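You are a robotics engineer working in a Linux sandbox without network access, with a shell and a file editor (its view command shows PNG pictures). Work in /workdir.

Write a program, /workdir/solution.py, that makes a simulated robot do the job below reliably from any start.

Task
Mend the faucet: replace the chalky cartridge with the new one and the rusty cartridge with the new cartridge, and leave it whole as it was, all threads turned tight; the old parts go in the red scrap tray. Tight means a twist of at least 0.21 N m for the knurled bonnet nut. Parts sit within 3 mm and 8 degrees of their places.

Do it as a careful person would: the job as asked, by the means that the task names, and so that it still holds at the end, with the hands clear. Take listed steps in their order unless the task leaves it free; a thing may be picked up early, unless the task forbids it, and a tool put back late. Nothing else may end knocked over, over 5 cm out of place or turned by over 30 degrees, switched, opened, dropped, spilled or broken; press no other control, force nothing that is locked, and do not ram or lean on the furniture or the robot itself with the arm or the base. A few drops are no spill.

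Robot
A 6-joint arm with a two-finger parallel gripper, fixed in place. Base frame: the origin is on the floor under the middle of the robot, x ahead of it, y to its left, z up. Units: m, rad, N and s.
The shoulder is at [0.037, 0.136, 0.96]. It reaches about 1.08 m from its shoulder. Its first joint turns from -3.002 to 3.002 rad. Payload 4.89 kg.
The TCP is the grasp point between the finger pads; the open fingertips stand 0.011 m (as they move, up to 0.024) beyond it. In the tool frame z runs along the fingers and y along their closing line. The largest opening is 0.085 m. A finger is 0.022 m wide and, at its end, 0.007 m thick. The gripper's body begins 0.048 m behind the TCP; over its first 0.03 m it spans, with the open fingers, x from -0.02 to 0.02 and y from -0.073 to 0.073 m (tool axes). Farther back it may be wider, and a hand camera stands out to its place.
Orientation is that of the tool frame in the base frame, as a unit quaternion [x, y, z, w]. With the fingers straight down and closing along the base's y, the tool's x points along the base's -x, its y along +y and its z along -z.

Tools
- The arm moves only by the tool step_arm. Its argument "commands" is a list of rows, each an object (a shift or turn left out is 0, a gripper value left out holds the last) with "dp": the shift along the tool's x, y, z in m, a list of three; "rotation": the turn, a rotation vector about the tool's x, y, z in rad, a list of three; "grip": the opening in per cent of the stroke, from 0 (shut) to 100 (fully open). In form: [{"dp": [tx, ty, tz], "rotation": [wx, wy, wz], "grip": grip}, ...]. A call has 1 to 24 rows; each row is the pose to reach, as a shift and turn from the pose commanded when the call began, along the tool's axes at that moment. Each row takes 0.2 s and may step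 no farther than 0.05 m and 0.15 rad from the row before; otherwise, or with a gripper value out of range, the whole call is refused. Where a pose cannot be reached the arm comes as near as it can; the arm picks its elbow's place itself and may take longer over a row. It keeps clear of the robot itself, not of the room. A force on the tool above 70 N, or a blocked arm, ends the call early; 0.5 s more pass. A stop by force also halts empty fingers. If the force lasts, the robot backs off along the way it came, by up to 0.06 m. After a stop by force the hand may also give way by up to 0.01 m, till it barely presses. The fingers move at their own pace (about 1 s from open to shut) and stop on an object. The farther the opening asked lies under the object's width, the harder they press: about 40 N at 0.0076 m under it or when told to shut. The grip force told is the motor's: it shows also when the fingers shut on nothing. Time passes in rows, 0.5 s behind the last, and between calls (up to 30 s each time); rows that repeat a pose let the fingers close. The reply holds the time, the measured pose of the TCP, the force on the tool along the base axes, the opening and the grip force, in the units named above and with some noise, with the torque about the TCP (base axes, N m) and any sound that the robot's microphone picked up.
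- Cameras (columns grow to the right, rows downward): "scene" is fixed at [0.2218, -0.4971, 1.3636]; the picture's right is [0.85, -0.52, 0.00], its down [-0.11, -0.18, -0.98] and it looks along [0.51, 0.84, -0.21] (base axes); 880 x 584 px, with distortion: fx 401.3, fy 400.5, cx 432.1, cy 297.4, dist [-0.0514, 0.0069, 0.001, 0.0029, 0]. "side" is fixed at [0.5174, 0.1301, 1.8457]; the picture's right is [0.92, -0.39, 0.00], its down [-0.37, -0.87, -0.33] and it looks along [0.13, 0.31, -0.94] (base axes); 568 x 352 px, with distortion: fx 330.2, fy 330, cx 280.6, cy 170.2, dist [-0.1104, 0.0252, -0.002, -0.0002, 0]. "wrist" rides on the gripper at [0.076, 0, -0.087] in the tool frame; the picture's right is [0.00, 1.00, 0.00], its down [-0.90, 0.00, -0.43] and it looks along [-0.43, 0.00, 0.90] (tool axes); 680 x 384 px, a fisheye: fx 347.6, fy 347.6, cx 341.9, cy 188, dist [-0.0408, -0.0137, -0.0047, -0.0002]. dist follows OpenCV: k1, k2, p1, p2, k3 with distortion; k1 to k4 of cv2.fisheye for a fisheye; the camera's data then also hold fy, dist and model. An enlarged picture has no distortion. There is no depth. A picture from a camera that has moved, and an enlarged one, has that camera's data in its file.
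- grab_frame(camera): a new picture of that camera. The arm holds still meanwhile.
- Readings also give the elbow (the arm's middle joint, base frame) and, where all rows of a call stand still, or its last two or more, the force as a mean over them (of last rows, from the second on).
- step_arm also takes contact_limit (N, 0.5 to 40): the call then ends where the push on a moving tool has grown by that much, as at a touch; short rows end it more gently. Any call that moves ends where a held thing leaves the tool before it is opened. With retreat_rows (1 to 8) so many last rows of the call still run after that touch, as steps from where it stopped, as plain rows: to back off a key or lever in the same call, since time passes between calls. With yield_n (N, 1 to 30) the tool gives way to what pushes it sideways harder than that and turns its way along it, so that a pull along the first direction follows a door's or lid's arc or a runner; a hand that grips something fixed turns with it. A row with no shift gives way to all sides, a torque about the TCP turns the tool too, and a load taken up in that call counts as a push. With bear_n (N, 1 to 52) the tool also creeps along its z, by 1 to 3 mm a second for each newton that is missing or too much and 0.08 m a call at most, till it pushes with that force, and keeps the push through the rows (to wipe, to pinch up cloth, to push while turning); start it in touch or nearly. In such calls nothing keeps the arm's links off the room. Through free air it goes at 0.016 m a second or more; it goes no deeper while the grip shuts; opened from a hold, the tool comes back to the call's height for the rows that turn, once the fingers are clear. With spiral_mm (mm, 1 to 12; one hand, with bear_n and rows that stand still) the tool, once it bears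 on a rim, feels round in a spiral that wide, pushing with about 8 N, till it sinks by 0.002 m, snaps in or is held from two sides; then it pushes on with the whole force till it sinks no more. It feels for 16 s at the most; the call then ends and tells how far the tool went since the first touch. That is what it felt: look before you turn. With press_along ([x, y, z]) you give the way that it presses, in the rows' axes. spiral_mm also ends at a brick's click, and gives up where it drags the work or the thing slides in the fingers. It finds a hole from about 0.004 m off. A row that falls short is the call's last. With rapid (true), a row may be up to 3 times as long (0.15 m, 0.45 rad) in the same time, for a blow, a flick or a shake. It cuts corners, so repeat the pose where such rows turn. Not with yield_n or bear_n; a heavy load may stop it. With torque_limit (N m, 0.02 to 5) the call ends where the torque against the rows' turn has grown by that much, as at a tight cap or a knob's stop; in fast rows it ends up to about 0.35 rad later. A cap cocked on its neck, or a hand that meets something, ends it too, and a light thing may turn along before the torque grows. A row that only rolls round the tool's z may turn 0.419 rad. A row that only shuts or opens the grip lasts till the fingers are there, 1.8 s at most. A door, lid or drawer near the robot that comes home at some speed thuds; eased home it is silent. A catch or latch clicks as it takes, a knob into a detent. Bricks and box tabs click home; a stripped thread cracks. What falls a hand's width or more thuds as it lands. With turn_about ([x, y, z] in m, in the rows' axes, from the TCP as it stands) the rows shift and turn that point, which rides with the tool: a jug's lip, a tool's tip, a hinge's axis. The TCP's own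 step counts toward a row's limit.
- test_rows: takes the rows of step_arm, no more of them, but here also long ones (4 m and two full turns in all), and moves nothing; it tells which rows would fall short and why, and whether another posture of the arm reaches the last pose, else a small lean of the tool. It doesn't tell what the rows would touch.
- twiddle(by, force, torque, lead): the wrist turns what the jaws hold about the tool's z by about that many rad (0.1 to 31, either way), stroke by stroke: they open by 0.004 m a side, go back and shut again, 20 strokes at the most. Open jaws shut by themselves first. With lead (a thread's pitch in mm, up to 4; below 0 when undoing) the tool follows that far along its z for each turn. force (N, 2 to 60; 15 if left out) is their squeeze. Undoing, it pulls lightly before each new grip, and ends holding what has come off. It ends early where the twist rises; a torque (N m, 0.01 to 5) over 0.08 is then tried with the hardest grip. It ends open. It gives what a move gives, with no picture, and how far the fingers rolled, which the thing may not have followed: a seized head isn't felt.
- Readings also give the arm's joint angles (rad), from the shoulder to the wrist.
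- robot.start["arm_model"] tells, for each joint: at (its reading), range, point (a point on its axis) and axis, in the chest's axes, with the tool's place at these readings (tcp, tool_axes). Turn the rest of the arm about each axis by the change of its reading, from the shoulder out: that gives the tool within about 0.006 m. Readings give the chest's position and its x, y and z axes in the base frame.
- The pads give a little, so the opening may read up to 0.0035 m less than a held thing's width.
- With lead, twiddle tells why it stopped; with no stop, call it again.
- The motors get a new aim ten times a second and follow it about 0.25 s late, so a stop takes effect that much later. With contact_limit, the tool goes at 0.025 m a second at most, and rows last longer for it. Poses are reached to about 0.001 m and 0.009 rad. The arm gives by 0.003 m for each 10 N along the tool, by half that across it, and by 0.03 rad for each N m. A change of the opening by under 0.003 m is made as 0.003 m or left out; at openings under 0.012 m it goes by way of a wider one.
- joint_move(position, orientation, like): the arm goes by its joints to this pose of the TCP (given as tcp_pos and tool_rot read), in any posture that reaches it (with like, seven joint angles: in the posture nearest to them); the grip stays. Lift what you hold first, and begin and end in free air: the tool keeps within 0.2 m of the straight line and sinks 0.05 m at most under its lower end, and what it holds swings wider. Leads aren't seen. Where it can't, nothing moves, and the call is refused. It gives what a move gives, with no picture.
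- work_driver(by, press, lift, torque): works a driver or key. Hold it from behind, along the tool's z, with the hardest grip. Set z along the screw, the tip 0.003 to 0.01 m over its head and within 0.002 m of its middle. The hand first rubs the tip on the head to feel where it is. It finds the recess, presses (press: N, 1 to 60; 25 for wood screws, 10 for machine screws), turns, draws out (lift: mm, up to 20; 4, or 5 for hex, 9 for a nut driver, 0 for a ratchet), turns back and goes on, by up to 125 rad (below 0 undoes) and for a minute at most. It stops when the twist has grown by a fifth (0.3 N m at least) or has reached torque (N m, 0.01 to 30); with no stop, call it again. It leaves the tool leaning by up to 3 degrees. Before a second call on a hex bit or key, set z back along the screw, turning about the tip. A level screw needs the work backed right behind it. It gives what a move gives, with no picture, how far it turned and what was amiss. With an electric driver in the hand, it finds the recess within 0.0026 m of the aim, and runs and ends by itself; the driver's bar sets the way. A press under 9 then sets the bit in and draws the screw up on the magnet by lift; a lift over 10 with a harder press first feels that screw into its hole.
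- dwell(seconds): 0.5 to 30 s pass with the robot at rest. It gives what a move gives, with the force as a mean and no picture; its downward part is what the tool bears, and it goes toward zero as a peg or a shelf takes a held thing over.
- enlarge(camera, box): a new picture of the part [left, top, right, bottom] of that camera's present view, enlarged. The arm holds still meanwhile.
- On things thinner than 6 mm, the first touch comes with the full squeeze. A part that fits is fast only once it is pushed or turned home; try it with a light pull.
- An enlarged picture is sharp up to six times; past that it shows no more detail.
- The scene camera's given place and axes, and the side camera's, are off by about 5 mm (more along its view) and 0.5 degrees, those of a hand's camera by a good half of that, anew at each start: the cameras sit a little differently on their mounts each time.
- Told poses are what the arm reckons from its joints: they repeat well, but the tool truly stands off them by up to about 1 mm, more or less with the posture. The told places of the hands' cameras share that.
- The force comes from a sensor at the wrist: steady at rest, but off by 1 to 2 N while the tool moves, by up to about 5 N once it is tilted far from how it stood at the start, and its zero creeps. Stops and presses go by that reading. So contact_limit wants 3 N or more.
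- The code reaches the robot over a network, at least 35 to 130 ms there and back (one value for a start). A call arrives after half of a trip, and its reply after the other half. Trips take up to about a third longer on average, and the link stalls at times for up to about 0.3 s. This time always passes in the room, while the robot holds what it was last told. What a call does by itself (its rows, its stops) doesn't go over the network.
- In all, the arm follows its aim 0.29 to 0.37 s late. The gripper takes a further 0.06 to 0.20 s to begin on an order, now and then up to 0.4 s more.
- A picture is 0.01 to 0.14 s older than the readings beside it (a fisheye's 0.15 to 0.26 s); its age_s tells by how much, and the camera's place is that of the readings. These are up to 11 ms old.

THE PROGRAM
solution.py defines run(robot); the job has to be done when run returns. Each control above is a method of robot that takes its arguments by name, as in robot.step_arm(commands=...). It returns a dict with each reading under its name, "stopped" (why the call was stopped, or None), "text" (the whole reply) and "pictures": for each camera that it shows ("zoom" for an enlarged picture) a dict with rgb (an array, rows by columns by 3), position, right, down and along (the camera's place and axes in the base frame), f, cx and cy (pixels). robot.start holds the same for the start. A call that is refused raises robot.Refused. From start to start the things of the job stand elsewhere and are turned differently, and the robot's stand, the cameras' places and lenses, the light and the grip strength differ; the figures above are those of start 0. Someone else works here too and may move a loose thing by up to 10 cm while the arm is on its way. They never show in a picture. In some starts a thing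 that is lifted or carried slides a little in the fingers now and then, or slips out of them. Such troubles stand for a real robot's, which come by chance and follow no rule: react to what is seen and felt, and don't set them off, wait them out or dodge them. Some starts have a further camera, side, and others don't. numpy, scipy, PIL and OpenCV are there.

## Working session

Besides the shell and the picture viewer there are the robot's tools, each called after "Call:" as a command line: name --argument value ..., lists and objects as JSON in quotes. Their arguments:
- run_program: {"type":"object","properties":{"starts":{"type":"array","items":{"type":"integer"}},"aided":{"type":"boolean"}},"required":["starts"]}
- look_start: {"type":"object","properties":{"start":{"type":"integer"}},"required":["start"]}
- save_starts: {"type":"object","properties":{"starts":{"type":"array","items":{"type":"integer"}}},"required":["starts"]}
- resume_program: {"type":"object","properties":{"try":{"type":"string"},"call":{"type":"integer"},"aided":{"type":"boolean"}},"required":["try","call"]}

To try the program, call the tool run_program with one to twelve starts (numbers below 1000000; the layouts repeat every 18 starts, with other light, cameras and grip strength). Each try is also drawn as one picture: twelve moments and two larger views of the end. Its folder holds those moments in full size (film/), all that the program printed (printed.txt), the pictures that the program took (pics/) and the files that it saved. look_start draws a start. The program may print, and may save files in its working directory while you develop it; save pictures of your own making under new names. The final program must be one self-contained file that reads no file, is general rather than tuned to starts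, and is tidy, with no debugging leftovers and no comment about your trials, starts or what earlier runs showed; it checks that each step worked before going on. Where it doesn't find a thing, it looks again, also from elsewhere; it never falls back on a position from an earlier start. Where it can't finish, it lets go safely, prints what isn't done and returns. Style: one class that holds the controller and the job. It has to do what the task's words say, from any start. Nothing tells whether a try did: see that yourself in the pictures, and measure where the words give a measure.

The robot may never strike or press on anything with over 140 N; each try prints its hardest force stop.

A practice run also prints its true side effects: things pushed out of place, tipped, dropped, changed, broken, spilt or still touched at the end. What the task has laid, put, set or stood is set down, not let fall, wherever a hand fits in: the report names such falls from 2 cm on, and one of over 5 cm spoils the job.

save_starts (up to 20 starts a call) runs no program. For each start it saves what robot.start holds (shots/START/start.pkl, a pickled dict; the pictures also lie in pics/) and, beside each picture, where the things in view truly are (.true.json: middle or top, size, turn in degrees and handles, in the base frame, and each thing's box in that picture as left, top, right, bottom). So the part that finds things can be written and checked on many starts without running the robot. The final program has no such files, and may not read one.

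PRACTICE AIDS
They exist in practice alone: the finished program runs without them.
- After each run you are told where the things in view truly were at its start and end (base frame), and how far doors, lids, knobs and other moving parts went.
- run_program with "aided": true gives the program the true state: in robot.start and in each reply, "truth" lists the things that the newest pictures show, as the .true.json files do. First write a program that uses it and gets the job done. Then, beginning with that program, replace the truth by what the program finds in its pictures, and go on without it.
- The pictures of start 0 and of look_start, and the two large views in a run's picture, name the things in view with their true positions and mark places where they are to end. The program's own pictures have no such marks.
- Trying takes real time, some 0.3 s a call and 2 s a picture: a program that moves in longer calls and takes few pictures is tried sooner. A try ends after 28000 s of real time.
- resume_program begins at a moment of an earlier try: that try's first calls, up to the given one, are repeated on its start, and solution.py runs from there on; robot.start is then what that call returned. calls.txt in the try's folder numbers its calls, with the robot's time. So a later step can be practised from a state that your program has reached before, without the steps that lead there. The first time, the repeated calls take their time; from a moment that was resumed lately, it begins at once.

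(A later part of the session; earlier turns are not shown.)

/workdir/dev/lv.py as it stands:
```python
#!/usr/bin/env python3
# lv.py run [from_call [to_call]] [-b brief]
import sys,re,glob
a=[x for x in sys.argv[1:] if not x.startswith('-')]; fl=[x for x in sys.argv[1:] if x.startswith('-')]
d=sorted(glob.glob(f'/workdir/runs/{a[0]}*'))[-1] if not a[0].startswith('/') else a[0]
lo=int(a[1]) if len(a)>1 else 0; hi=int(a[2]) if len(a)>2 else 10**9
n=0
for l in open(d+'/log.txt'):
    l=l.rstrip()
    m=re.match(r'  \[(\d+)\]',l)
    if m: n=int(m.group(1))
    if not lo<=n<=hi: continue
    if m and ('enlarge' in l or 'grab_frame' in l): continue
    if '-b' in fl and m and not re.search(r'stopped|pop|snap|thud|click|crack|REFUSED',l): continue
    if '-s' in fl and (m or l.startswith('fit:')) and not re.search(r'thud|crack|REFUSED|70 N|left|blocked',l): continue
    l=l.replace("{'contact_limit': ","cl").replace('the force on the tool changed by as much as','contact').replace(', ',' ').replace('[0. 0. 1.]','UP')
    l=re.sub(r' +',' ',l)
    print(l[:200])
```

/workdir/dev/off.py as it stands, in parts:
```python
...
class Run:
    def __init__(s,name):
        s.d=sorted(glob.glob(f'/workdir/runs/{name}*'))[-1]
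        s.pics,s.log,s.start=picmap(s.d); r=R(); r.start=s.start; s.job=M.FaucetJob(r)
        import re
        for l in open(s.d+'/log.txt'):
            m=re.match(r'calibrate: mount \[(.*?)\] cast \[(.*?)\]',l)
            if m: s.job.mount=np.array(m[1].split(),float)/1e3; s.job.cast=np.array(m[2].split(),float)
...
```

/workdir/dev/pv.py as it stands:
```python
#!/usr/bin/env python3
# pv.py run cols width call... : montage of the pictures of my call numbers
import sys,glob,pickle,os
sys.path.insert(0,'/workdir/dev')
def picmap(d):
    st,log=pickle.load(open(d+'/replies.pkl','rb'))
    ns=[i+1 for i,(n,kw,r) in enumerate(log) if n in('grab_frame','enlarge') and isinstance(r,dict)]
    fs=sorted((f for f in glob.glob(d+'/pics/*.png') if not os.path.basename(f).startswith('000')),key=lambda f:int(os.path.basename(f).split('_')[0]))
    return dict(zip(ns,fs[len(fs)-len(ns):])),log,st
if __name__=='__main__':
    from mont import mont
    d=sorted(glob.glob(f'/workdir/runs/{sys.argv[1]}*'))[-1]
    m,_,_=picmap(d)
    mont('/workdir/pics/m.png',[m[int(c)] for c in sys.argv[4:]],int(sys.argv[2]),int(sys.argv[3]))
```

Call:
run_program --starts '[0,1,2,3,4,5,6,7,8,9,10,11]' --aided true

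```text
start 0: the program ran to its end; ended at 1301 s after 763 calls; force stops 0; side effects: none; picture: runs/021_start0/film.png
truly, at the start (base frame, m): demonstration faucet middle [0.655, 0.356, 0.849], turned -64.0 degrees; new cartridge middle [0.394, 0.588, 0.804], turned 143.0 degrees; new cartridge middle [0.437, 0.688, 0.772], turned 40.0 degrees; hot handle middle [0.611, 0.448, 0.86], turned -64.0 degrees; cold handle middle [0.7, 0.264, 0.86], turned -64.0 degrees; scrap top [0.902, 0.146, 0.764], turned -73.0 degrees
truly, at the end (base frame, m): demonstration faucet middle [0.655, 0.356, 0.849], turned -64.0 degrees; new cartridge middle [0.611, 0.448, 0.856], turned 86.0 degrees; new cartridge middle [0.437, 0.688, 0.772], turned 40.0 degrees; hot handle middle [0.61, 0.448, 0.86], turned -65.0 degrees; knurled bonnet nut middle [0.767, 0.26, 0.828], turned -147.0 degrees; cold handle middle [0.815, 0.412, 0.795], turned -109.0 degrees; chalky cartridge middle [0.887, 0.16, 0.796], turned -87.0 degrees; rusty cartridge middle [0.655, 0.341, 0.832], turned -100.0 degrees; scrap top [0.902, 0.146, 0.764], turned -73.0 degrees
truly, parts that move: desk sign back leaf turns from -20 (shut) to 0 (open) degrees: 0 at the start, 0 to 0 on the way, 0 at the end; kit box left lid wing turns from 90 (shut) to 0 (open) degrees: 0 at the start, 0 to 0 on the way, 0 at the end; kit box lid flap turns from 90 (shut) to 0 (open) degrees: -0 at the start, -0 to -0 on the way, -0 at the end; kit box lid turns from 90 (shut) to 0 (open) degrees: -0 at the start, -0 to -0 on the way, -0 at the end
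[140] INJECTED drop hot nut [0.551 0.452 0.918]
[140] take off the hot nut: the hot nut slipped out
[202] INJECTED drop new cartridge [0.497 0.536 0.891]
[202] fit the new hot cartridge: the new cartridge slipped out
[506] INJECTED drop rusty cartridge [0.717 0.255 0.926]
[506] put the rusty cartridge in the scrap tray: the rusty cartridge slipped out
[515] put the rusty cartridge in the scrap tray: missed the rusty cartridge
[570] put the rusty cartridge in the scrap tray: no way to grasp the rusty cartridge
[763] Not done: put the rusty cartridge in the scrap tray; fit the new cold cartridge; put on and tighten the cold nut; put on the cold handle; make sure that the chalky cartridge is in the tray; make sure that the rusty cartridge is in the tray

start 1: the program ran to its end; ended at 2508 s after 1234 calls; force stops 0; side effects: none; picture: runs/021_start1/film.png
truly, at the start (base frame, m): demonstration faucet middle [0.645, 0.348, 0.849], turned -47.0 degrees; new cartridge middle [0.394, 0.665, 0.772], turned 48.0 degrees; new cartridge middle [0.449, 0.571, 0.804], turned -147.0 degrees; hot handle middle [0.575, 0.422, 0.86], turned -47.0 degrees; cold handle middle [0.715, 0.274, 0.86], turned -47.0 degrees; scrap top [0.865, 0.172, 0.764], turned -52.0 degrees; plywood cartridge holder middle [0.492, 0.585, 0.772], turned -41.0 degrees
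truly, at the end (base frame, m): demonstration faucet middle [0.645, 0.348, 0.849], turned -47.0 degrees; new cartridge middle [0.394, 0.665, 0.772], turned 48.0 degrees; new cartridge middle [0.576, 0.422, 0.856], turned -132.0 degrees; knurled bonnet nut middle [0.575, 0.423, 0.865], turned 56.0 degrees; hot handle middle [0.661, 0.541, 0.795], turned -47.0 degrees; cold handle middle [0.715, 0.274, 0.86], turned -47.0 degrees; chalky cartridge middle [0.846, 0.181, 0.796], turned -76.0 degrees; scrap top [0.865, 0.172, 0.764], turned -52.0 degrees; plywood cartridge holder middle [0.492, 0.585, 0.772], turned -41.0 degrees; outlet tailpiece middle [0.752, 0.579, 0.791], turned -159.0 degrees; outlet union nut middle [0.746, 0.596, 0.791], turned 21.0 degrees; clear check valve middle [0.724, 0.653, 0.791], turned 21.0 degrees; inlet union nut middle [0.702, 0.71, 0.791], turned -159.0 degrees; inlet tailpiece middle [0.695, 0.727, 0.791], turned 21.0 degrees
truly, parts that move: desk sign back leaf turns from -20 (shut) to 0 (open) degrees: 0 at the start, 0 to 0 on the way, 0 at the end; kit box left lid wing turns from 90 (shut) to 0 (open) degrees: 0 at the start, 0 to 0 on the way, 0 at the end; kit box lid flap turns from 90 (shut) to 0 (open) degrees: -0 at the start, -0 to -0 on the way, -0 at the end; kit box lid turns from 90 (shut) to 0 (open) degrees: -0 at the start, -0 to -0 on the way, -0 at the end; white ball valve handle turns from 90 (shut) to 0 (open) degrees: 0 at the start, 0 to 0 on the way, 0 at the end
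[214] INJECTED drop hot nut [0.571 0.421 0.931]
[214] put on and tighten the hot nut: the hot nut slipped out
[265] put on and tighten the hot nut: no way to grasp the hot nut
[549] put on and tighten the hot nut: the nut does not take its thread
[1234] Not done: put on and tighten the hot nut; put on the hot handle; take off the cold handle; take off the cold nut; put the rusty cartridge in the scrap tray; fit the new cold cartridge; put on and tighten the cold nut; put on the cold handle; make sure that the chalky cartridge is in the tray; make sure that the rusty cartridge is in the tray

start 2: the program ran to its end; ended at 3839 s after 2200 calls; force stops 0; side effects: none; picture: runs/021_start2/film.png
truly, at the start (base frame, m): demonstration faucet middle [0.334, 0.672, 0.849], turned -42.0 degrees; new cartridge middle [0.055, 0.888, 0.772], turned -21.0 degrees; new cartridge middle [0.153, 0.913, 0.804], turned 80.0 degrees; hot handle middle [0.258, 0.741, 0.86], turned -42.0 degrees; cold handle middle [0.409, 0.604, 0.86], turned -42.0 degrees; scrap top [0.529, 0.464, 0.764], turned -48.0 degrees
truly, at the end (base frame, m): demonstration faucet middle [0.333, 0.671, 0.849], turned -43.0 degrees; new cartridge middle [0.407, 0.601, 0.856], turned 5.0 degrees; new cartridge middle [0.258, 0.74, 0.856], turned 109.0 degrees; hot handle middle [0.258, 0.74, 0.86], turned -40.0 degrees; knurled bonnet nut middle [0.407, 0.601, 0.853], turned 99.0 degrees; cold handle middle [0.489, 0.657, 0.795], turned -122.0 degrees; chalky cartridge middle [0.514, 0.46, 0.776], turned -171.0 degrees; rusty cartridge middle [0.542, 0.413, 0.796], turned -57.0 degrees; scrap top [0.529, 0.464, 0.764], turned -48.0 degrees; blue parts tray middle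 [0.642, 0.667, 0.77], turned -47.0 degrees; red scrap tray middle [0.529, 0.464, 0.772], turned -48.0 degrees; outlet tailpiece middle [0.434, 0.897, 0.791], turned -159.0 degrees; outlet union nut middle [0.428, 0.914, 0.791], turned 21.0 degrees; wooden dowel middle [0.742, 0.707, 0.764], turned -39.0 degrees; red desk sign middle [0.654, 0.895, 0.807], turned -61.0 degrees; clear check valve middle [0.406, 0.971, 0.791], turned 21.0 degrees
truly, parts that move: desk sign back leaf turns from -20 (shut) to 0 (open) degrees: 0 at the start, 0 to 0 on the way, 0 at the end; kit box left lid wing turns from 90 (shut) to 0 (open) degrees: 0 at the start, 0 to 0 on the way, 0 at the end; kit box left back ear turns from 90 (shut) to 0 (open) degrees: -0 at the start, -0 to -0 on the way, -0 at the end; kit box left side turns from 90 (shut) to 0 (open) degrees: -0 at the start, -0 to -0 on the way, -0 at the end; kit box left front ear turns from 90 (shut) to 0 (open) degrees: -0 at the start, -0 to -0 on the way, -0 at the end; white ball valve handle turns from 90 (shut) to 0 (open) degrees: 0 at the start, 0 to 0 on the way, 0 at the end
[162] INJECTED drop chalky cartridge [0.438 0.721 0.935]
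[162] put the chalky cartridge in the scrap tray: the chalky cartridge slipped out
[336] put on the hot handle: the hot handle slipped out
[377] INJECTED drop hot handle [0.716 0.394 0.838]
[377] put on the hot handle: the hot handle slipped out
[401] put on the hot handle: the fingers met something
[722] INJECTED drop cold handle [0.431 0.657 0.955]
[722] put on the cold handle: the cold handle slipped out
[771] put on the cold handle: no ground under the cold handle where it was expected
[820] put on the cold handle: the cold handle does not go on
[828] While backing off: no ground under the cold handle where it was expected
[1044] put on the cold handle: no way to grasp the cold handle
[2201] call limit

start 3: the program ran to its end; ended at 3659 s after 2200 calls; force stops 0; side effects: fc new cold on the floor; picture: runs/021_start3/film.png
truly, at the start (base frame, m): demonstration faucet middle [0.274, 0.626, 0.849], turned -45.0 degrees; new cartridge middle [0.114, 0.771, 0.804], turned -63.0 degrees; new cartridge middle [0.035, 0.78, 0.804], turned -169.0 degrees; hot handle middle [0.202, 0.698, 0.86], turned -45.0 degrees; cold handle middle [0.347, 0.555, 0.86], turned -45.0 degrees; scrap top [0.495, 0.398, 0.764], turned -50.0 degrees; red scrap tray middle [0.495, 0.398, 0.772], turned -50.0 degrees; grey tailpiece middle [0.742, 0.403, 0.82], turned 135.0 degrees; grey union nut middle [0.742, 0.403, 0.801], turned -45.0 degrees; grey pipe union middle [0.742, 0.403, 0.782], turned -45.0 degrees; blue parts tray middle [0.559, 0.594, 0.77], turned -43.0 degrees
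truly, at the end (base frame, m): demonstration faucet middle [0.274, 0.626, 0.849], turned -45.0 degrees; new cartridge middle [0.202, 0.698, 0.856], turned -48.0 degrees; new cartridge middle [0.086, 0.699, 0.012], turned -79.0 degrees; hot handle middle [0.201, 0.698, 0.86], turned -44.0 degrees; knurled bonnet nut middle [0.39, 0.559, 0.828], turned -125.0 degrees; cold handle middle [0.418, 0.698, 0.795], turned -45.0 degrees; chalky cartridge middle [0.491, 0.383, 0.796], turned -90.0 degrees; rusty cartridge middle [0.483, 0.431, 0.796], turned -60.0 degrees; scrap top [0.495, 0.398, 0.764], turned -50.0 degrees; plywood cartridge holder middle [0.067, 0.807, 0.772], turned -60.0 degrees; clear check valve middle [0.335, 0.9, 0.791], turned 21.0 degrees; outlet union nut middle [0.357, 0.843, 0.791], turned 21.0 degrees; outlet tailpiece middle [0.364, 0.826, 0.791], turned -159.0 degrees; inlet union nut middle [0.313, 0.957, 0.791], turned -159.0 degrees; inlet tailpiece middle [0.307, 0.975, 0.791], turned 21.0 degrees
truly, parts that move: desk sign back leaf turns from -20 (shut) to 0 (open) degrees: 0 at the start, 0 to 0 on the way, 0 at the end; white ball valve handle turns from 90 (shut) to 0 (open) degrees: 0 at the start, 0 to 0 on the way, 0 at the end
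[140] INJECTED drop hot nut [0.212 0.734 0.927]
[140] take off the hot nut: the hot nut slipped out
[353] INJECTED drop hot handle [0.207 0.755 0.956]
[353] put on the hot handle: the hot handle slipped out
[513] INJECTED drop cold nut [0.399 0.561 0.925]
[513] take off the cold nut: the cold nut slipped out
[576] INJECTED drop new cartridge [0.095 0.778 0.889]
[576] fit the new cold cartridge: the new cartridge slipped out
[779] fit the new cold cartridge: cannot find the new cartridge
[2201] call limit

start 4: the program ran to its end; ended at 3752 s after 2200 calls; force stops 0; side effects: none; picture: runs/021_start4/film.png
truly, at the start (base frame, m): demonstration faucet middle [0.293, 0.613, 0.849], turned -46.0 degrees; new cartridge middle [0.039, 0.841, 0.804], turned -18.0 degrees; new cartridge middle [0.03, 0.764, 0.772], turned -55.0 degrees; hot handle middle [0.222, 0.687, 0.86], turned -46.0 degrees; cold handle middle [0.363, 0.54, 0.86], turned -46.0 degrees; scrap top [0.456, 0.385, 0.764], turned -25.0 degrees; red scrap tray middle [0.456, 0.385, 0.772], turned -25.0 degrees; blue parts tray middle [0.559, 0.594, 0.77], turned -43.0 degrees
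truly, at the end (base frame, m): demonstration faucet middle [0.292, 0.613, 0.849], turned -46.0 degrees; new cartridge middle [0.222, 0.687, 0.856], turned -19.0 degrees; new cartridge middle [0.03, 0.764, 0.772], turned -55.0 degrees; hot handle middle [0.222, 0.687, 0.86], turned -46.0 degrees; cold handle middle [0.353, 0.53, 0.878], turned -46.0 degrees; chalky cartridge middle [0.429, 0.381, 0.796], turned -77.0 degrees; scrap top [0.456, 0.385, 0.764], turned -25.0 degrees; plywood cartridge holder middle [0.103, 0.796, 0.772], turned -58.0 degrees; outlet union nut middle [0.357, 0.843, 0.791], turned 21.0 degrees; outlet tailpiece middle [0.364, 0.826, 0.791], turned -159.0 degrees; clear check valve middle [0.335, 0.9, 0.791], turned 21.0 degrees; inlet union nut middle [0.313, 0.957, 0.791], turned -159.0 degrees; inlet tailpiece middle [0.307, 0.975, 0.791], turned 21.0 degrees
truly, parts that move: desk sign back leaf turns from -20 (shut) to 0 (open) degrees: 0 at the start, 0 to 0 on the way, 0 at the end; white ball valve handle turns from 90 (shut) to 0 (open) degrees: 0 at the start, 0 to 0 on the way, 0 at the end; torch button slides from 0 (shut) to 3 (open) mm: -0 at the start, -0 to -0 on the way, -0 at the end; tester bleed button slides from 0 (shut) to 4 (open) mm: -0 at the start, -0 to -0 on the way, -0 at the end; kitchen scale tare button slides from 0 (shut) to 2 (open) mm: -0 at the start, -0 to -0 on the way, -0 at the end; gauge needle turns from 0 (shut) to 240 (open) degrees: -0 at the start, -0 to -0 on the way, -0 at the end
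[184] INJECTED drop new cartridge [0.164 0.749 0.893]
[184] fit the new hot cartridge: the new cartridge slipped out
[408] INJECTED drop cold handle [0.37  0.557 0.959]
[408] take off the cold handle: the cold handle slipped out
[802] take off the cold handle: cannot find the cold handle
[1024] take off the cold handle: no way to grasp the cold handle
[1294] take off the cold nut: no way to grasp the cold nut
[1466] take off the cold nut: cannot find the cold nut
[2201] call limit

start 5: the program ran to its end; ended at 1739 s after 942 calls; force stops 0; side effects: none; picture: runs/021_start5/film.png
truly, at the start (base frame, m): demonstration faucet middle [0.663, 0.341, 0.849], turned -27.0 degrees; new cartridge middle [0.575, 0.544, 0.772], turned 126.0 degrees; new cartridge middle [0.483, 0.681, 0.772], turned 24.0 degrees; hot handle middle [0.572, 0.387, 0.86], turned -27.0 degrees; cold handle middle [0.754, 0.295, 0.86], turned -27.0 degrees; scrap top [0.857, 0.12, 0.764], turned -39.0 degrees; plywood cartridge holder middle [0.453, 0.571, 0.772], turned -56.0 degrees
truly, at the end (base frame, m): demonstration faucet middle [0.663, 0.341, 0.849], turned -27.0 degrees; new cartridge middle [0.572, 0.388, 0.856], turned 6.0 degrees; new cartridge middle [0.755, 0.296, 0.856], turned -142.0 degrees; hot handle middle [0.572, 0.387, 0.86], turned -27.0 degrees; cold handle middle [0.755, 0.296, 0.86], turned -26.0 degrees; chalky cartridge middle [0.827, 0.121, 0.776], turned -117.0 degrees; rusty cartridge middle [0.896, 0.109, 0.796], turned -41.0 degrees; scrap top [0.857, 0.12, 0.764], turned -39.0 degrees
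truly, parts that move: desk sign back leaf turns from -20 (shut) to 0 (open) degrees: 0 at the start, 0 to 0 on the way, 0 at the end; kit box lid flap turns from 90 (shut) to 0 (open) degrees: -0 at the start, -0 to -0 on the way, -0 at the end
[102] INJECTED drop hot handle [0.634 0.466 0.914]
[102] take off the hot handle: the hot handle slipped out
[195] INJECTED drop chalky cartridge [0.761 0.367 0.931]
[195] put the chalky cartridge in the scrap tray: the chalky cartridge slipped out
[314] INJECTED drop new cartridge [0.594 0.612 0.861]
[314] fit the new hot cartridge: the new cartridge slipped out
[634] INJECTED drop cold nut [0.771 0.304 0.927]
[634] take off the cold nut: the cold nut slipped out
[711] fit the new cold cartridge: the new cartridge slipped out
[942] The faucet is mended.

start 6: the program ran to its end; ended at 1513 s after 804 calls; force stops 0; side effects: none; picture: runs/021_start6/film.png
truly, at the start (base frame, m): demonstration faucet middle [0.349, 0.678, 0.849], turned -43.0 degrees; new cartridge middle [0.206, 0.949, 0.772], turned -33.0 degrees; new cartridge middle [0.176, 0.809, 0.804], turned -114.0 degrees; hot handle middle [0.274, 0.747, 0.86], turned -43.0 degrees; cold handle middle [0.424, 0.609, 0.86], turned -43.0 degrees; scrap top [0.547, 0.438, 0.764], turned -57.0 degrees; red scrap tray middle [0.547, 0.438, 0.772], turned -57.0 degrees; grey tailpiece middle [0.813, 0.474, 0.82], turned 135.0 degrees
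truly, at the end (base frame, m): demonstration faucet middle [0.348, 0.677, 0.849], turned -43.0 degrees; new cartridge middle [0.423, 0.608, 0.856], turned -23.0 degrees; new cartridge middle [0.273, 0.747, 0.856], turned -99.0 degrees; hot handle middle [0.273, 0.747, 0.86], turned -43.0 degrees; cold handle middle [0.423, 0.608, 0.86], turned -43.0 degrees; chalky cartridge middle [0.553, 0.406, 0.796], turned -73.0 degrees; rusty cartridge middle [0.517, 0.454, 0.796], turned -58.0 degrees; scrap top [0.548, 0.438, 0.764], turned -57.0 degrees; red scrap tray middle [0.548, 0.438, 0.772], turned -57.0 degrees; blue parts tray middle [0.629, 0.665, 0.77], turned -43.0 degrees; grey tailpiece middle [0.813, 0.474, 0.82], turned 135.0 degrees; grey union nut middle [0.813, 0.474, 0.801], turned -45.0 degrees; grey pipe union middle [0.813, 0.474, 0.782], turned -45.0 degrees
truly, parts that move: desk sign back leaf turns from -20 (shut) to 0 (open) degrees: 0 at the start, 0 to 0 on the way, 0 at the end; kit box left back ear turns from 90 (shut) to 0 (open) degrees: -0 at the start, -0 to -0 on the way, -0 at the end; kit box left lid wing turns from 90 (shut) to 0 (open) degrees: 0 at the start, 0 to 0 on the way, 0 at the end; kit box left side turns from 90 (shut) to 0 (open) degrees: -0 at the start, -0 to -0 on the way, -0 at the end; kit box left front ear turns from 90 (shut) to 0 (open) degrees: -0 at the start, -0 to -0 on the way, -0 at the end; white ball valve handle turns from 90 (shut) to 0 (open) degrees: 0 at the start, 0 to 0 on the way, 0 at the end
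[92] INJECTED drop hot handle [0.321 0.8   0.944]
[92] take off the hot handle: the hot handle slipped out
[185] INJECTED drop hot nut [0.221 0.726 0.903]
[185] take off the hot nut: the hot nut slipped out
[419] INJECTED drop cold handle [0.477 0.766 0.886]
[419] take off the cold handle: the cold handle slipped out
[569] INJECTED drop new cartridge [0.677 0.517 0.864]
[569] fit the new cold cartridge: the new cartridge slipped out
[804] The faucet is mended.

start 7: the program ran to its end; ended at 2102 s after 1138 calls; force stops 0; side effects: none; picture: runs/021_start7/film.png
truly, at the start (base frame, m): demonstration faucet middle [0.335, 0.614, 0.849], turned -46.0 degrees; new cartridge middle [0.106, 0.93, 0.772], turned 13.0 degrees; new cartridge middle [0.101, 0.756, 0.772], turned 134.0 degrees; hot handle middle [0.265, 0.688, 0.86], turned -46.0 degrees; cold handle middle [0.405, 0.54, 0.86], turned -46.0 degrees; scrap top [0.538, 0.377, 0.764], turned -29.0 degrees; plywood cartridge holder middle [0.173, 0.82, 0.772], turned -52.0 degrees
truly, at the end (base frame, m): demonstration faucet middle [0.334, 0.614, 0.849], turned -46.0 degrees; new cartridge middle [0.405, 0.54, 0.856], turned 119.0 degrees; new cartridge middle [0.263, 0.688, 0.856], turned -166.0 degrees; hot handle middle [0.263, 0.687, 0.86], turned -46.0 degrees; cold handle middle [0.404, 0.54, 0.86], turned -47.0 degrees; chalky cartridge middle [0.51, 0.378, 0.796], turned -76.0 degrees; rusty cartridge middle [0.567, 0.343, 0.796], turned -76.0 degrees; scrap top [0.538, 0.377, 0.764], turned -29.0 degrees; red scrap tray middle [0.538, 0.377, 0.772], turned -29.0 degrees; grey tailpiece middle [0.813, 0.403, 0.82], turned 135.0 degrees; grey union nut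 middle [0.813, 0.403, 0.801], turned -45.0 degrees; grey pipe union middle [0.813, 0.403, 0.782], turned -45.0 degrees; blue parts tray middle [0.629, 0.594, 0.77], turned -43.0 degrees; spare tailpiece o-ring middle [0.873, 0.329, 0.791], turned -45.0 degrees; spare tailpiece middle [0.873, 0.329, 0.776], turned -45.0 degrees
truly, parts that move: desk sign back leaf turns from -20 (shut) to 0 (open) degrees: 0 at the start, 0 to 0 on the way, 0 at the end; kit box left side turns from 90 (shut) to 0 (open) degrees: -0 at the start, -0 to -0 on the way, -0 at the end; kit box lid flap turns from 90 (shut) to 0 (open) degrees: -0 at the start, -0 to -0 on the way, -0 at the end; kit box left front ear turns from 90 (shut) to 0 (open) degrees: -0 at the start, -0 to -0 on the way, -0 at the end; white ball valve handle turns from 90 (shut) to 0 (open) degrees: 0 at the start, 0 to 0 on the way, 0 at the end
[200] INJECTED drop new cartridge [0.265 0.701 0.927]
[200] fit the new hot cartridge: the new cartridge slipped out
[427] INJECTED drop cold handle [0.414 0.557 0.961]
[427] take off the cold handle: the cold handle slipped out
[495] take off the cold handle: no way to grasp the cold handle
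[1138] The faucet is mended.

start 8: the program ran to its end; ended at 1830 s after 1003 calls; force stops 0; side effects: none; picture: runs/021_start8/film.png
truly, at the start (base frame, m): demonstration faucet middle [0.657, 0.375, 0.849], turned -47.0 degrees; new cartridge middle [0.469, 0.575, 0.804], turned 20.0 degrees; new cartridge middle [0.399, 0.505, 0.772], turned 157.0 degrees; hot handle middle [0.587, 0.449, 0.86], turned -47.0 degrees; cold handle middle [0.727, 0.3, 0.86], turned -47.0 degrees; scrap top [0.897, 0.142, 0.764], turned -73.0 degrees
truly, at the end (base frame, m): demonstration faucet middle [0.657, 0.374, 0.849], turned -47.0 degrees; new cartridge middle [0.588, 0.448, 0.856], turned -10.0 degrees; new cartridge middle [0.727, 0.3, 0.856], turned 8.0 degrees; hot handle middle [0.587, 0.449, 0.86], turned -47.0 degrees; cold handle middle [0.727, 0.3, 0.86], turned -46.0 degrees; chalky cartridge middle [0.881, 0.158, 0.796], turned -76.0 degrees; rusty cartridge middle [0.881, 0.108, 0.776], turned 137.0 degrees; scrap top [0.897, 0.142, 0.764], turned -73.0 degrees
truly, parts that move: desk sign back leaf turns from -20 (shut) to 0 (open) degrees: 0 at the start, 0 to 0 on the way, 0 at the end
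[78] INJECTED drop hot handle [0.603 0.586 0.89 ]
[78] take off the hot handle: the hot handle slipped out
[151] INJECTED drop hot nut [0.538 0.446 0.9  ]
[151] take off the hot nut: the hot nut slipped out
[444] INJECTED drop cold nut [0.717 0.244 0.926]
[444] take off the cold nut: the cold nut slipped out
[476] INJECTED drop rusty cartridge [0.813 0.208 0.891]
[476] put the rusty cartridge in the scrap tray: the rusty cartridge slipped out
[573] INJECTED drop new cartridge [0.696 0.475 0.919]
[573] fit the new cold cartridge: the new cartridge slipped out
[757] INJECTED drop cold handle [0.76  0.345 0.958]
[757] put on the cold handle: the cold handle slipped out
[798] put on the cold handle: the fingers met something
[819] put on the cold handle: no ground under the cold handle where it was expected
[826] While backing off: no ground under the cold handle where it was expected
[1003] The faucet is mended.

start 9: the program ran to its end; ended at 672 s after 451 calls; force stops 0; side effects: fc old hot was dropped, not set down; picture: runs/021_start9/film.png
truly, at the start (base frame, m): demonstration faucet middle [0.339, 0.659, 0.849], turned -54.0 degrees; new cartridge middle [0.2, 0.877, 0.804], turned -27.0 degrees; new cartridge middle [0.065, 0.939, 0.772], turned -109.0 degrees; hot handle middle [0.278, 0.741, 0.86], turned -54.0 degrees; cold handle middle [0.4, 0.577, 0.86], turned -54.0 degrees; scrap top [0.541, 0.464, 0.764], turned -70.0 degrees; red scrap tray middle [0.541, 0.464, 0.772], turned -70.0 degrees; grey tailpiece middle [0.813, 0.474, 0.82], turned 135.0 degrees; grey union nut middle [0.813, 0.474, 0.801], turned -45.0 degrees
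truly, at the end (base frame, m): demonstration faucet middle [0.339, 0.659, 0.849], turned -54.0 degrees; new cartridge middle [0.2, 0.877, 0.804], turned -27.0 degrees; new cartridge middle [0.065, 0.939, 0.772], turned -109.0 degrees; knurled bonnet nut middle [0.226, 0.732, 0.828], turned -130.0 degrees; hot handle middle [0.428, 0.779, 0.795], turned -84.0 degrees; cold handle middle [0.4, 0.577, 0.86], turned -54.0 degrees; chalky cartridge middle [0.403, 0.721, 0.772], turned -136.0 degrees; scrap top [0.541, 0.464, 0.764], turned -70.0 degrees; outlet tailpiece middle [0.434, 0.897, 0.791], turned -159.0 degrees; outlet union nut middle [0.428, 0.914, 0.791], turned 21.0 degrees
truly, parts that move: kit box lid flap turns from 90 (shut) to 0 (open) degrees: -0 at the start, -0 to -0 on the way, -0 at the end; desk sign back leaf turns from -20 (shut) to 0 (open) degrees: 0 at the start, 0 to 0 on the way, 0 at the end
[140] INJECTED drop hot nut [0.22  0.731 0.917]
[140] take off the hot nut: the hot nut slipped out
[174] INJECTED drop chalky cartridge [0.474 0.666 0.905]
[174] put the chalky cartridge in the scrap tray: the chalky cartridge slipped out
[195] put the chalky cartridge in the scrap tray: no way to grasp the chalky cartridge
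[451] Not done: put the chalky cartridge in the scrap tray; fit the new hot cartridge; put on and tighten the hot nut; put on the hot handle; take off the cold handle; take off the cold nut; put the rusty cartridge in the scrap tray; fit the new cold cartridge; put on and tighten the cold nut; put on the cold handle; make sure that the chalky cartridge is in the tray; make sure that the rusty cartridge is in the tray

start 10: the program ran to its end; ended at 669 s after 451 calls; force stops 0; side effects: none; picture: runs/021_start10/film.png
truly, at the start (base frame, m): demonstration faucet middle [0.423, 0.596, 0.849], turned -41.0 degrees; new cartridge middle [0.187, 0.919, 0.772], turned 42.0 degrees; new cartridge middle [0.205, 0.777, 0.792], turned -35.0 degrees; hot handle middle [0.347, 0.663, 0.86], turned -41.0 degrees; cold handle middle [0.5, 0.529, 0.86], turned -41.0 degrees; scrap top [0.663, 0.396, 0.764], turned -17.0 degrees
truly, at the end (base frame, m): demonstration faucet middle [0.423, 0.596, 0.849], turned -41.0 degrees; new cartridge middle [0.187, 0.919, 0.772], turned 42.0 degrees; new cartridge middle [0.205, 0.777, 0.792], turned -35.0 degrees; knurled bonnet nut middle [0.308, 0.631, 0.828], turned 16.0 degrees; hot handle middle [0.383, 0.821, 0.795], turned -41.0 degrees; cold handle middle [0.5, 0.529, 0.86], turned -41.0 degrees; chalky cartridge middle [0.551, 0.484, 0.772], turned -5.0 degrees; scrap top [0.663, 0.396, 0.764], turned -17.0 degrees; red scrap tray middle [0.663, 0.396, 0.772], turned -17.0 degrees; blue parts tray middle [0.7, 0.594, 0.77], turned -43.0 degrees; grey tailpiece middle [0.884, 0.403, 0.82], turned 135.0 degrees; grey union nut middle [0.884, 0.403, 0.801], turned -45.0 degrees;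 wooden dowel middle [0.813, 0.636, 0.764], turned -39.0 degrees; grey pipe union middle [0.884, 0.403, 0.782], turned -45.0 degrees
truly, parts that move: desk sign back leaf turns from -20 (shut) to 0 (open) degrees: 0 at the start, 0 to 0 on the way, 0 at the end; kit box lid flap turns from 90 (shut) to 0 (open) degrees: -0 at the start, -0 to -0 on the way, -0 at the end
[139] INJECTED drop hot nut [0.316 0.639 0.929]
[139] take off the hot nut: the hot nut slipped out
[174] INJECTED drop chalky cartridge [0.61  0.487 0.891]
[174] put the chalky cartridge in the scrap tray: the chalky cartridge slipped out
[195] put the chalky cartridge in the scrap tray: no way to grasp the chalky cartridge
[451] Not done: put the chalky cartridge in the scrap tray; fit the new hot cartridge; put on and tighten the hot nut; put on the hot handle; take off the cold handle; take off the cold nut; put the rusty cartridge in the scrap tray; fit the new cold cartridge; put on and tighten the cold nut; put on the cold handle; make sure that the chalky cartridge is in the tray; make sure that the rusty cartridge is in the tray

start 11: the program ran to its end; ended at 651 s after 449 calls; force stops 0; side effects: fc old hot was dropped, not set down; picture: runs/021_start11/film.png
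truly, at the start (base frame, m): demonstration faucet middle [0.332, 0.592, 0.849], turned -37.0 degrees; new cartridge middle [0.119, 0.856, 0.804], turned 75.0 degrees; new cartridge middle [0.221, 0.8, 0.804], turned -10.0 degrees; hot handle middle [0.25, 0.652, 0.86], turned -37.0 degrees; cold handle middle [0.414, 0.531, 0.86], turned -37.0 degrees; scrap top [0.556, 0.393, 0.764], turned -23.0 degrees
truly, at the end (base frame, m): demonstration faucet middle [0.332, 0.592, 0.849], turned -37.0 degrees; new cartridge middle [0.119, 0.856, 0.804], turned 75.0 degrees; new cartridge middle [0.221, 0.8, 0.804], turned -10.0 degrees; knurled bonnet nut middle [0.196, 0.624, 0.828], turned -104.0 degrees; hot handle middle [0.408, 0.753, 0.782], turned -80.0 degrees; cold handle middle [0.414, 0.531, 0.86], turned -37.0 degrees; chalky cartridge middle [0.369, 0.68, 0.772], turned -100.0 degrees; scrap top [0.556, 0.393, 0.764], turned -23.0 degrees; outlet tailpiece middle [0.434, 0.826, 0.791], turned -159.0 degrees; outlet union nut middle [0.428, 0.843, 0.791], turned 21.0 degrees; clear check valve middle [0.406, 0.9, 0.791], turned 21.0 degrees
truly, parts that move: desk sign back leaf turns from -20 (shut) to 0 (open) degrees: 0 at the start, 0 to 0 on the way, 0 at the end
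[80] INJECTED drop hot handle [0.364 0.743 0.874]
[80] take off the hot handle: the hot handle slipped out
[172] INJECTED drop chalky cartridge [0.425 0.658 0.935]
[172] put the chalky cartridge in the scrap tray: the chalky cartridge slipped out
[193] put the chalky cartridge in the scrap tray: no way to grasp the chalky cartridge
[449] Not done: put the chalky cartridge in the scrap tray; fit the new hot cartridge; put on and tighten the hot nut; put on the hot handle; take off the cold handle; take off the cold nut; put the rusty cartridge in the scrap tray; fit the new cold cartridge; put on and tighten the cold nut; put on the cold handle; make sure that the chalky cartridge is in the tray; make sure that the rusty cartridge is in the tray
```

```bash
cd /workdir/dev
python3 lv.py 021_start1/ 212 300 -b 2>/dev/null | head -1; ls ../runs | grep 021 | head -3; sed -i "s#d=sorted(glob.glob(f'/workdir/runs/{a\[0\]}\*'))\[-1\]#d=sorted(glob.glob(f'/workdir/runs/{a[0]}'))[-1]#" lv.py; sed -i "s#{sys.argv\[1\]}\*'#{sys.argv[1]}'#" pv.py;  sed -i "s#{name}\*'#{name}'#" off.py; python3 lv.py 021_start1 212 300 -b | grep -v "q0.[0-4]" | cut -c1-150 | head -60
```

```text
021_start0
021_start1
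021_start10
 [212] t413 8r p[0.5713 0.4211 0.9305] q6 0.297 F[-0.3 1.0 -0.3] Tz-0.04 w0.0452 thud
PRINT INJECTED drop hot nut [0.571 0.421 0.931]
PRINT Trying again to put on and tighten the hot nut: the hot nut slipped out
fit_nut == hot valve call 216
locate hot nut [0.5752 0.4221 0.8511] UP
plan_grasp: hot nut [0.5752 0.4221 0.8771] z[-0.0001 -0. -1. ] y[-0.4121 0.9111 0. ] w0.033 useful True cost 0.60
search hot nut [0.5752 0.4221 0.8511] UP
fit: [223] hot nut q0.61 m41 [0.5458 0.4284 0.8257] [ 0. 0. -1.] err[ 1.8 3.4 -14.5]
fit: [223] hot nut q0.71 m36 [0.5511 0.4261 0.816 ] [-0.4958 0.5389 -0.681 ] err[ 3.1 5.5 -21.5]
fit: [223] hot nut q0.68 m43 [0.548 0.4233 0.82 ] [-0.1319 0.7506 -0.6474] err[ 2.9 4.4 -17.3]
fit: [223] hot nut q0.73 m42 [0.55 0.4242 0.8186] [-0.4165 0.6879 -0.5944] err[ 2.6 4.8 -18.3]
fit: [235] hot nut q0.67 m74 [0.5459 0.4244 0.8461] [ 0. 0. -1.] err[ 1.9 -0.6 6. ]
fit: [235] hot nut q0.53 m24 [0.5621 0.4238 0.811 ] [-0.9242 0.0625 0.3768] err[ 10.6 -0.7 -17.9]
fit: [235] hot nut q0.51 m21 [0.5615 0.4227 0.8118] [-0.8977 0.2188 0.3825] err[ 10.2 -0.5 -17. ]
fit: [235] hot nut q0.63 m31 [0.5467 0.4248 0.8171] [ 0.9803 -0.0646 -0.1868] err[ 10.6 -0.8 -16.4]
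fit: [235] hot nut q0.58 m27 [0.547 0.4263 0.8175] [ 0.9397 -0.2577 -0.2249] err[ 10.7 -0.8 -16.4]
fit: [236] hot nut q0.52 m21 [0.5524 0.4215 0.8107] [ 0.9681 0.2383 -0.0779] err[ 16.3 -1.6 -22. ]
fit: [256] hot nut q0.51 m42 [0.5444 0.4259 0.8383] [ 0. 0. -1.] err[ 0.4 0.9 -1.8]
fit: [256] hot nut q0.88 m107 [0.5417 0.4316 0.8282] [ 0.3395 -0.822 0.4572] err[ 0.4 -0.1 -0.1]
fit: [256] hot nut q0.88 m107 [0.5417 0.4316 0.8282] [ 0.3393 -0.8221 0.4571] err[ 0.4 -0.1 -0.1]
fit: [256] hot nut q0.75 m75 [0.5477 0.4166 0.8384] [-0.3986 0.8364 -0.3761] err[ 0.5 -1.6 3.3]
fit: [256] hot nut q0.75 m76 [0.5477 0.4166 0.8385] [-0.3999 0.8357 -0.3764] err[ 0.5 -1.6 3.4]
fit: [265] hot nut q0.56 m129 [0.5417 0.4316 0.8281] [ 0.3256 -0.8291 0.4545] err[ 0.4 -0.2 -0.2]
fit: [265] hot nut q0.55 m128 [0.5417 0.4316 0.8281] [ 0.3257 -0.829 0.4545] err[ 0.4 -0.2 -0.2]
PRINT Trying again to put on and tighten the hot nut: no way to grasp the hot nut
fit_nut == hot valve call 267
locate hot nut [0.5417 0.4316 0.8281] [ 0.3256 -0.8291 0.4545]
search hot nut [0.5417 0.4316 0.8281] [ 0.3256 -0.8291 0.4545]
fit: [271] hot nut q0.57 m35 [0.5472 0.428 0.8264] [ 0. 0. -1.] err[ 3.2 3. -13.8]
fit: [271] hot nut q0.68 m38 [0.5514 0.4241 0.8195] [-0.3216 0.6606 -0.6784] err[ 4.7 4.5 -18. ]
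fit: [271] hot nut q0.76 m47 [0.55 0.4229 0.8198] [-0.1966 0.808 -0.5554] err[ 4.4 4.5 -16.7]
fit: [272] hot nut q0.62 m41 [0.5472 0.4279 0.826 ] [ 0. 0. -1.] err[ 3.2 2.9 -14.1]
fit: [272] hot nut q0.68 m38 [0.5479 0.4233 0.8174] [ 0.1534 0.7757 -0.6122] err[ 5.2 4.7 -19.6]
fit: [274] hot nut q0.56 m49 [0.4776 0.5841 0.778 ] [-0.6139 -0.6904 -0.3827] err[-71.4 153.4 -57.1]
fit: [274] hot nut q0.66 m78 [0.4674 0.5726 0.7724] [0.6131 0.6908 0.3833] err[-71.6 153.3 -56.5]
fit: [274] hot nut q0.66 m81 [0.4694 0.571 0.7721] [0.6125 0.6911 0.3837] err[-69.6 151.7 -56.8]
fit: [297] hot nut q0.63 m69 [0.5449 0.4244 0.848 ] [ 0. 0. -1.] err[ 0.9 -0.6 7.8]
fit: [297] hot nut q0.52 m40 [0.5513 0.4244 0.8129] UP err[ 7.3 -0.6 -11. ]
fit: [297] hot nut q0.52 m23 [0.5619 0.4237 0.8111] [-0.9257 0.0637 0.3727] err[ 10.3 -0.7 -17.8]
fit: [297] hot nut q0.65 m30 [0.5467 0.4247 0.817 ] [ 0.978 -0.0703 -0.1964] err[ 10.6 -0.8 -16.6]
fit: [297] hot nut q0.50 m21 [0.5614 0.4227 0.8116] [-0.8983 0.2041 0.3891] err[ 10.1 -0.6 -17.2]
fit: [297] hot nut q0.56 m24 [0.5465 0.4263 0.8179] [ 0.9443 -0.2537 -0.2096] err[ 10.2 -0.8 -15.8]
```

```bash
cd /workdir/dev; python3 lv.py 021_start1 300 560 -s | cut -c1-170 | head -50; python3 pv.py 021_start1 4 330 219 222 256 265; cp ../pics/m.png ../pics/a.png; python3 pv.py 021_start0 2 660 518 $(python3 lv.py 021_start0 515 570 -b | grep "q0.[5-9]" | tail -1 | sed 's/.*fit: \[\([0-9]*\)\].*/\1/') 2>&1 | tail -1;  python3 lv.py 021_start0 505 570 -b | grep -v "q0.[0-4]" | cut -c1-150 | tail -20
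```

```text
PRINT Trying again to put on and tighten the hot nut: no way to grasp the hot nut
fit_nut == hot valve call 328
locate hot nut [0.5418 0.4312 0.8289] [ 0.3335 -0.8323 0.4428]
search hot nut [0.5418 0.4312 0.8289] [ 0.3335 -0.8323 0.4428]
PRINT Trying again to put on and tighten the hot nut: no way to grasp the hot nut
fit_nut == hot valve call 383
locate hot nut [0.5416 0.4314 0.8285] [ 0.3163 -0.8385 0.4436]
search hot nut [0.5416 0.4314 0.8285] [ 0.3163 -0.8385 0.4436]
plan_grasp: hot nut [0.5362 0.427 0.8518] z[ 0.4524 -0.1586 -0.8776] y[ 0.0377 0.9866 -0.1588] w0.033 useful True cost 0.52
plan_grasp: hot nut [0.5305 0.4256 0.8555] z[ 0.3794 -0.025 -0.9249] y[0.1954 0.9792 0.0537] w0.033 useful True cost 0.23
fetch hot nut [0.5442 0.4242 0.8303] [-0.6276 0.0828 0.7741]
pick hot nut [0.5442 0.4242 0.8303] [-0.6276 0.0828 0.7741]
plan_grasp: hot nut [0.6051 0.4679 0.8461] z[-0.0001 -0.0001 -1. ] y[-0.8256 0.5643 0. ] w0.033 useful True cost 0.01
plan_placing: [0.6051 0.4679 0.8201] UP z[-0.2459 -0.1576 -0.9564] x[-0.8053 -0.5159 0.2921]
TRUTH knurled bonnet nut [0.606 0.468 0.862] yaw -24.0 tilt 155
fit_nut == hot valve call 437
locate hot nut [0.6049 0.4684 0.8201] UP
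plan_grasp: hot nut [0.6049 0.4684 0.8461] z[-0.0001 -0.0001 -1. ] y[-0.8259 0.5637 0. ] w0.033 useful True cost 0.01
plan_grasp: hot nut [0.6044 0.4679 0.8461] z[-0.0001 -0.0001 -1. ] y[-0.8259 0.5638 0. ] w0.033 useful True cost 0.01
fetch hot nut [0.6044 0.4679 0.8201] UP
pick hot nut [0.6044 0.4679 0.8201] UP
plan_placing: [0.5752 0.4221 0.8511] UP z[-0.0005 -0.0008 -1. ] x[-0.5638 -0.8259 0.0009]
TRUTH knurled bonnet nut [0.575 0.422 0.911] yaw -21.0 tilt 180
measure_hold: hot nut hold [-0.2893 0. 25.921 ] [ 0.0009 -0. -1. ]
fit_nut == hot valve call 457
locate hot nut [0.5752 0.4221 0.8511] UP
plan_grasp: hot nut [0.5752 0.4221 0.8771] z[-0.0001 -0. -1. ] y[-0.4121 0.9111 0. ] w0.033 useful True cost 0.60
plan_grasp: hot nut [0.5742 0.4214 0.8845] z[-0.0001 -0. -1. ] y[-0.4122 0.9111 0. ] w0.033 useful True cost 0.30
tighten == hot valve call 460
PRINT Trying again to put on and tighten the hot nut: the nut does not take its thread
fit_nut == hot valve call 551
locate hot nut [0.5752 0.4221 0.8511] UP
plan_grasp: hot nut [0.5752 0.4221 0.8771] z[-0.0001 -0. -1. ] y[-0.4121 0.9111 0. ] w0.033 useful True cost 0.60
plan_grasp: hot nut [0.5759 0.4214 0.885 ] z[-0.0001 0. -1. ] y[ 0.1689 0.9856 -0. ] w0.033 useful True cost 0.31
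plan_grasp: hot nut [0.5759 0.4214 0.885 ] z[-0.0001 0. -1. ] y[ 0.136 0.9907 -0. ] w0.033 useful True cost 0.31
tighten == hot valve call 557
KeyError: 518
plan_grasp: rusty cartridge [0.6945 0.2747 0.9007] z[-0.0486 -0.1202 -0.9916] y[-0.5218 0.8496 -0.0774] w0.0137 useful True cost 0.17
fit: [538] rusty cartridge q0.70 m36 [0.6931 0.263 0.8447] [-0.0332 -0.0019 0.9994] err[ 37. -78. 44.7]
fit: [538] rusty cartridge q0.62 m22 [0.6945 0.2634 0.862 ] [-0.2935 -0.0498 0.9547] err[ 30.1 -79.2 60.6]
fit: [538] rusty cartridge q0.58 m26 [0.6944 0.2608 0.842 ] [-0.0384 0.0786 0.9962] err[ 38.2 -77.7 41.8]
plan_grasp: rusty cartridge [0.694 0.2639 0.9047] z[-0.1197 -0.0497 -0.9916] y[-0.3204 0.9472 -0.0088] w0.0137 useful True cost 0.13
fit: [541] rusty cartridge q0.67 m33 [0.6935 0.2622 0.8451] [-0.0332 -0.0019 0.9994] err[ 37.4 -78.9 45.1]
fit: [541] rusty cartridge q0.69 m33 [0.6932 0.2623 0.8455] [-0.0305 -0.008 0.9995] err[ 37.3 -78.9 45.5]
fit: [541] rusty cartridge q0.67 m33 [0.6936 0.2622 0.8447] [-0.0331 -0.003 0.9994] err[ 37.5 -78.9 44.7]
plan_grasp: rusty cartridge [0.6945 0.263 0.9047] z[-0.1198 -0.0496 -0.9916] y[-0.3255 0.9455 -0.0079] w0.0137 useful True cost 0.13
pick rusty cartridge [0.6936 0.2622 0.8447] [-0.0331 -0.003 0.9994]
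PRINT Trying again to put the rusty cartridge in the scrap tray: missed the rusty cartridge
scrap_cartridge == cold valve call 548
locate rusty cartridge [0.6936 0.2622 0.8447] [-0.0331 -0.003 0.9994]
plan_grasp: rusty cartridge [0.6903 0.2606 0.9041] z[ 0.1029 0.0789 -0.9916] y[-0.7347 0.678 -0.0223] w0.0137 useful True cost 0.15
search rusty cartridge [0.6936 0.2622 0.8447] [-0.0331 -0.003 0.9994]
fit: [561] rusty cartridge q0.82 m109 [0.6881 0.3331 0.8291] [-0.9734 0.2132 0.0842] err[ 1.9 -1.1 -0.2]
fit: [561] rusty cartridge q0.82 m109 [0.6881 0.3331 0.8291] [-0.9734 0.2132 0.0842] err[ 1.9 -1.1 -0.2]
fit: [570] rusty cartridge q0.64 m213 [0.6861 0.3338 0.8295] [-0.9732 0.2121 0.0883] err[-0. -0.4 0.4]
fit: [570] rusty cartridge q0.64 m213 [0.6861 0.3338 0.8295] [-0.9732 0.2121 0.0883] err[-0. -0.4 0.4]
PRINT Trying again to put the rusty cartridge in the scrap tray: no way to grasp the rusty cartridge
```

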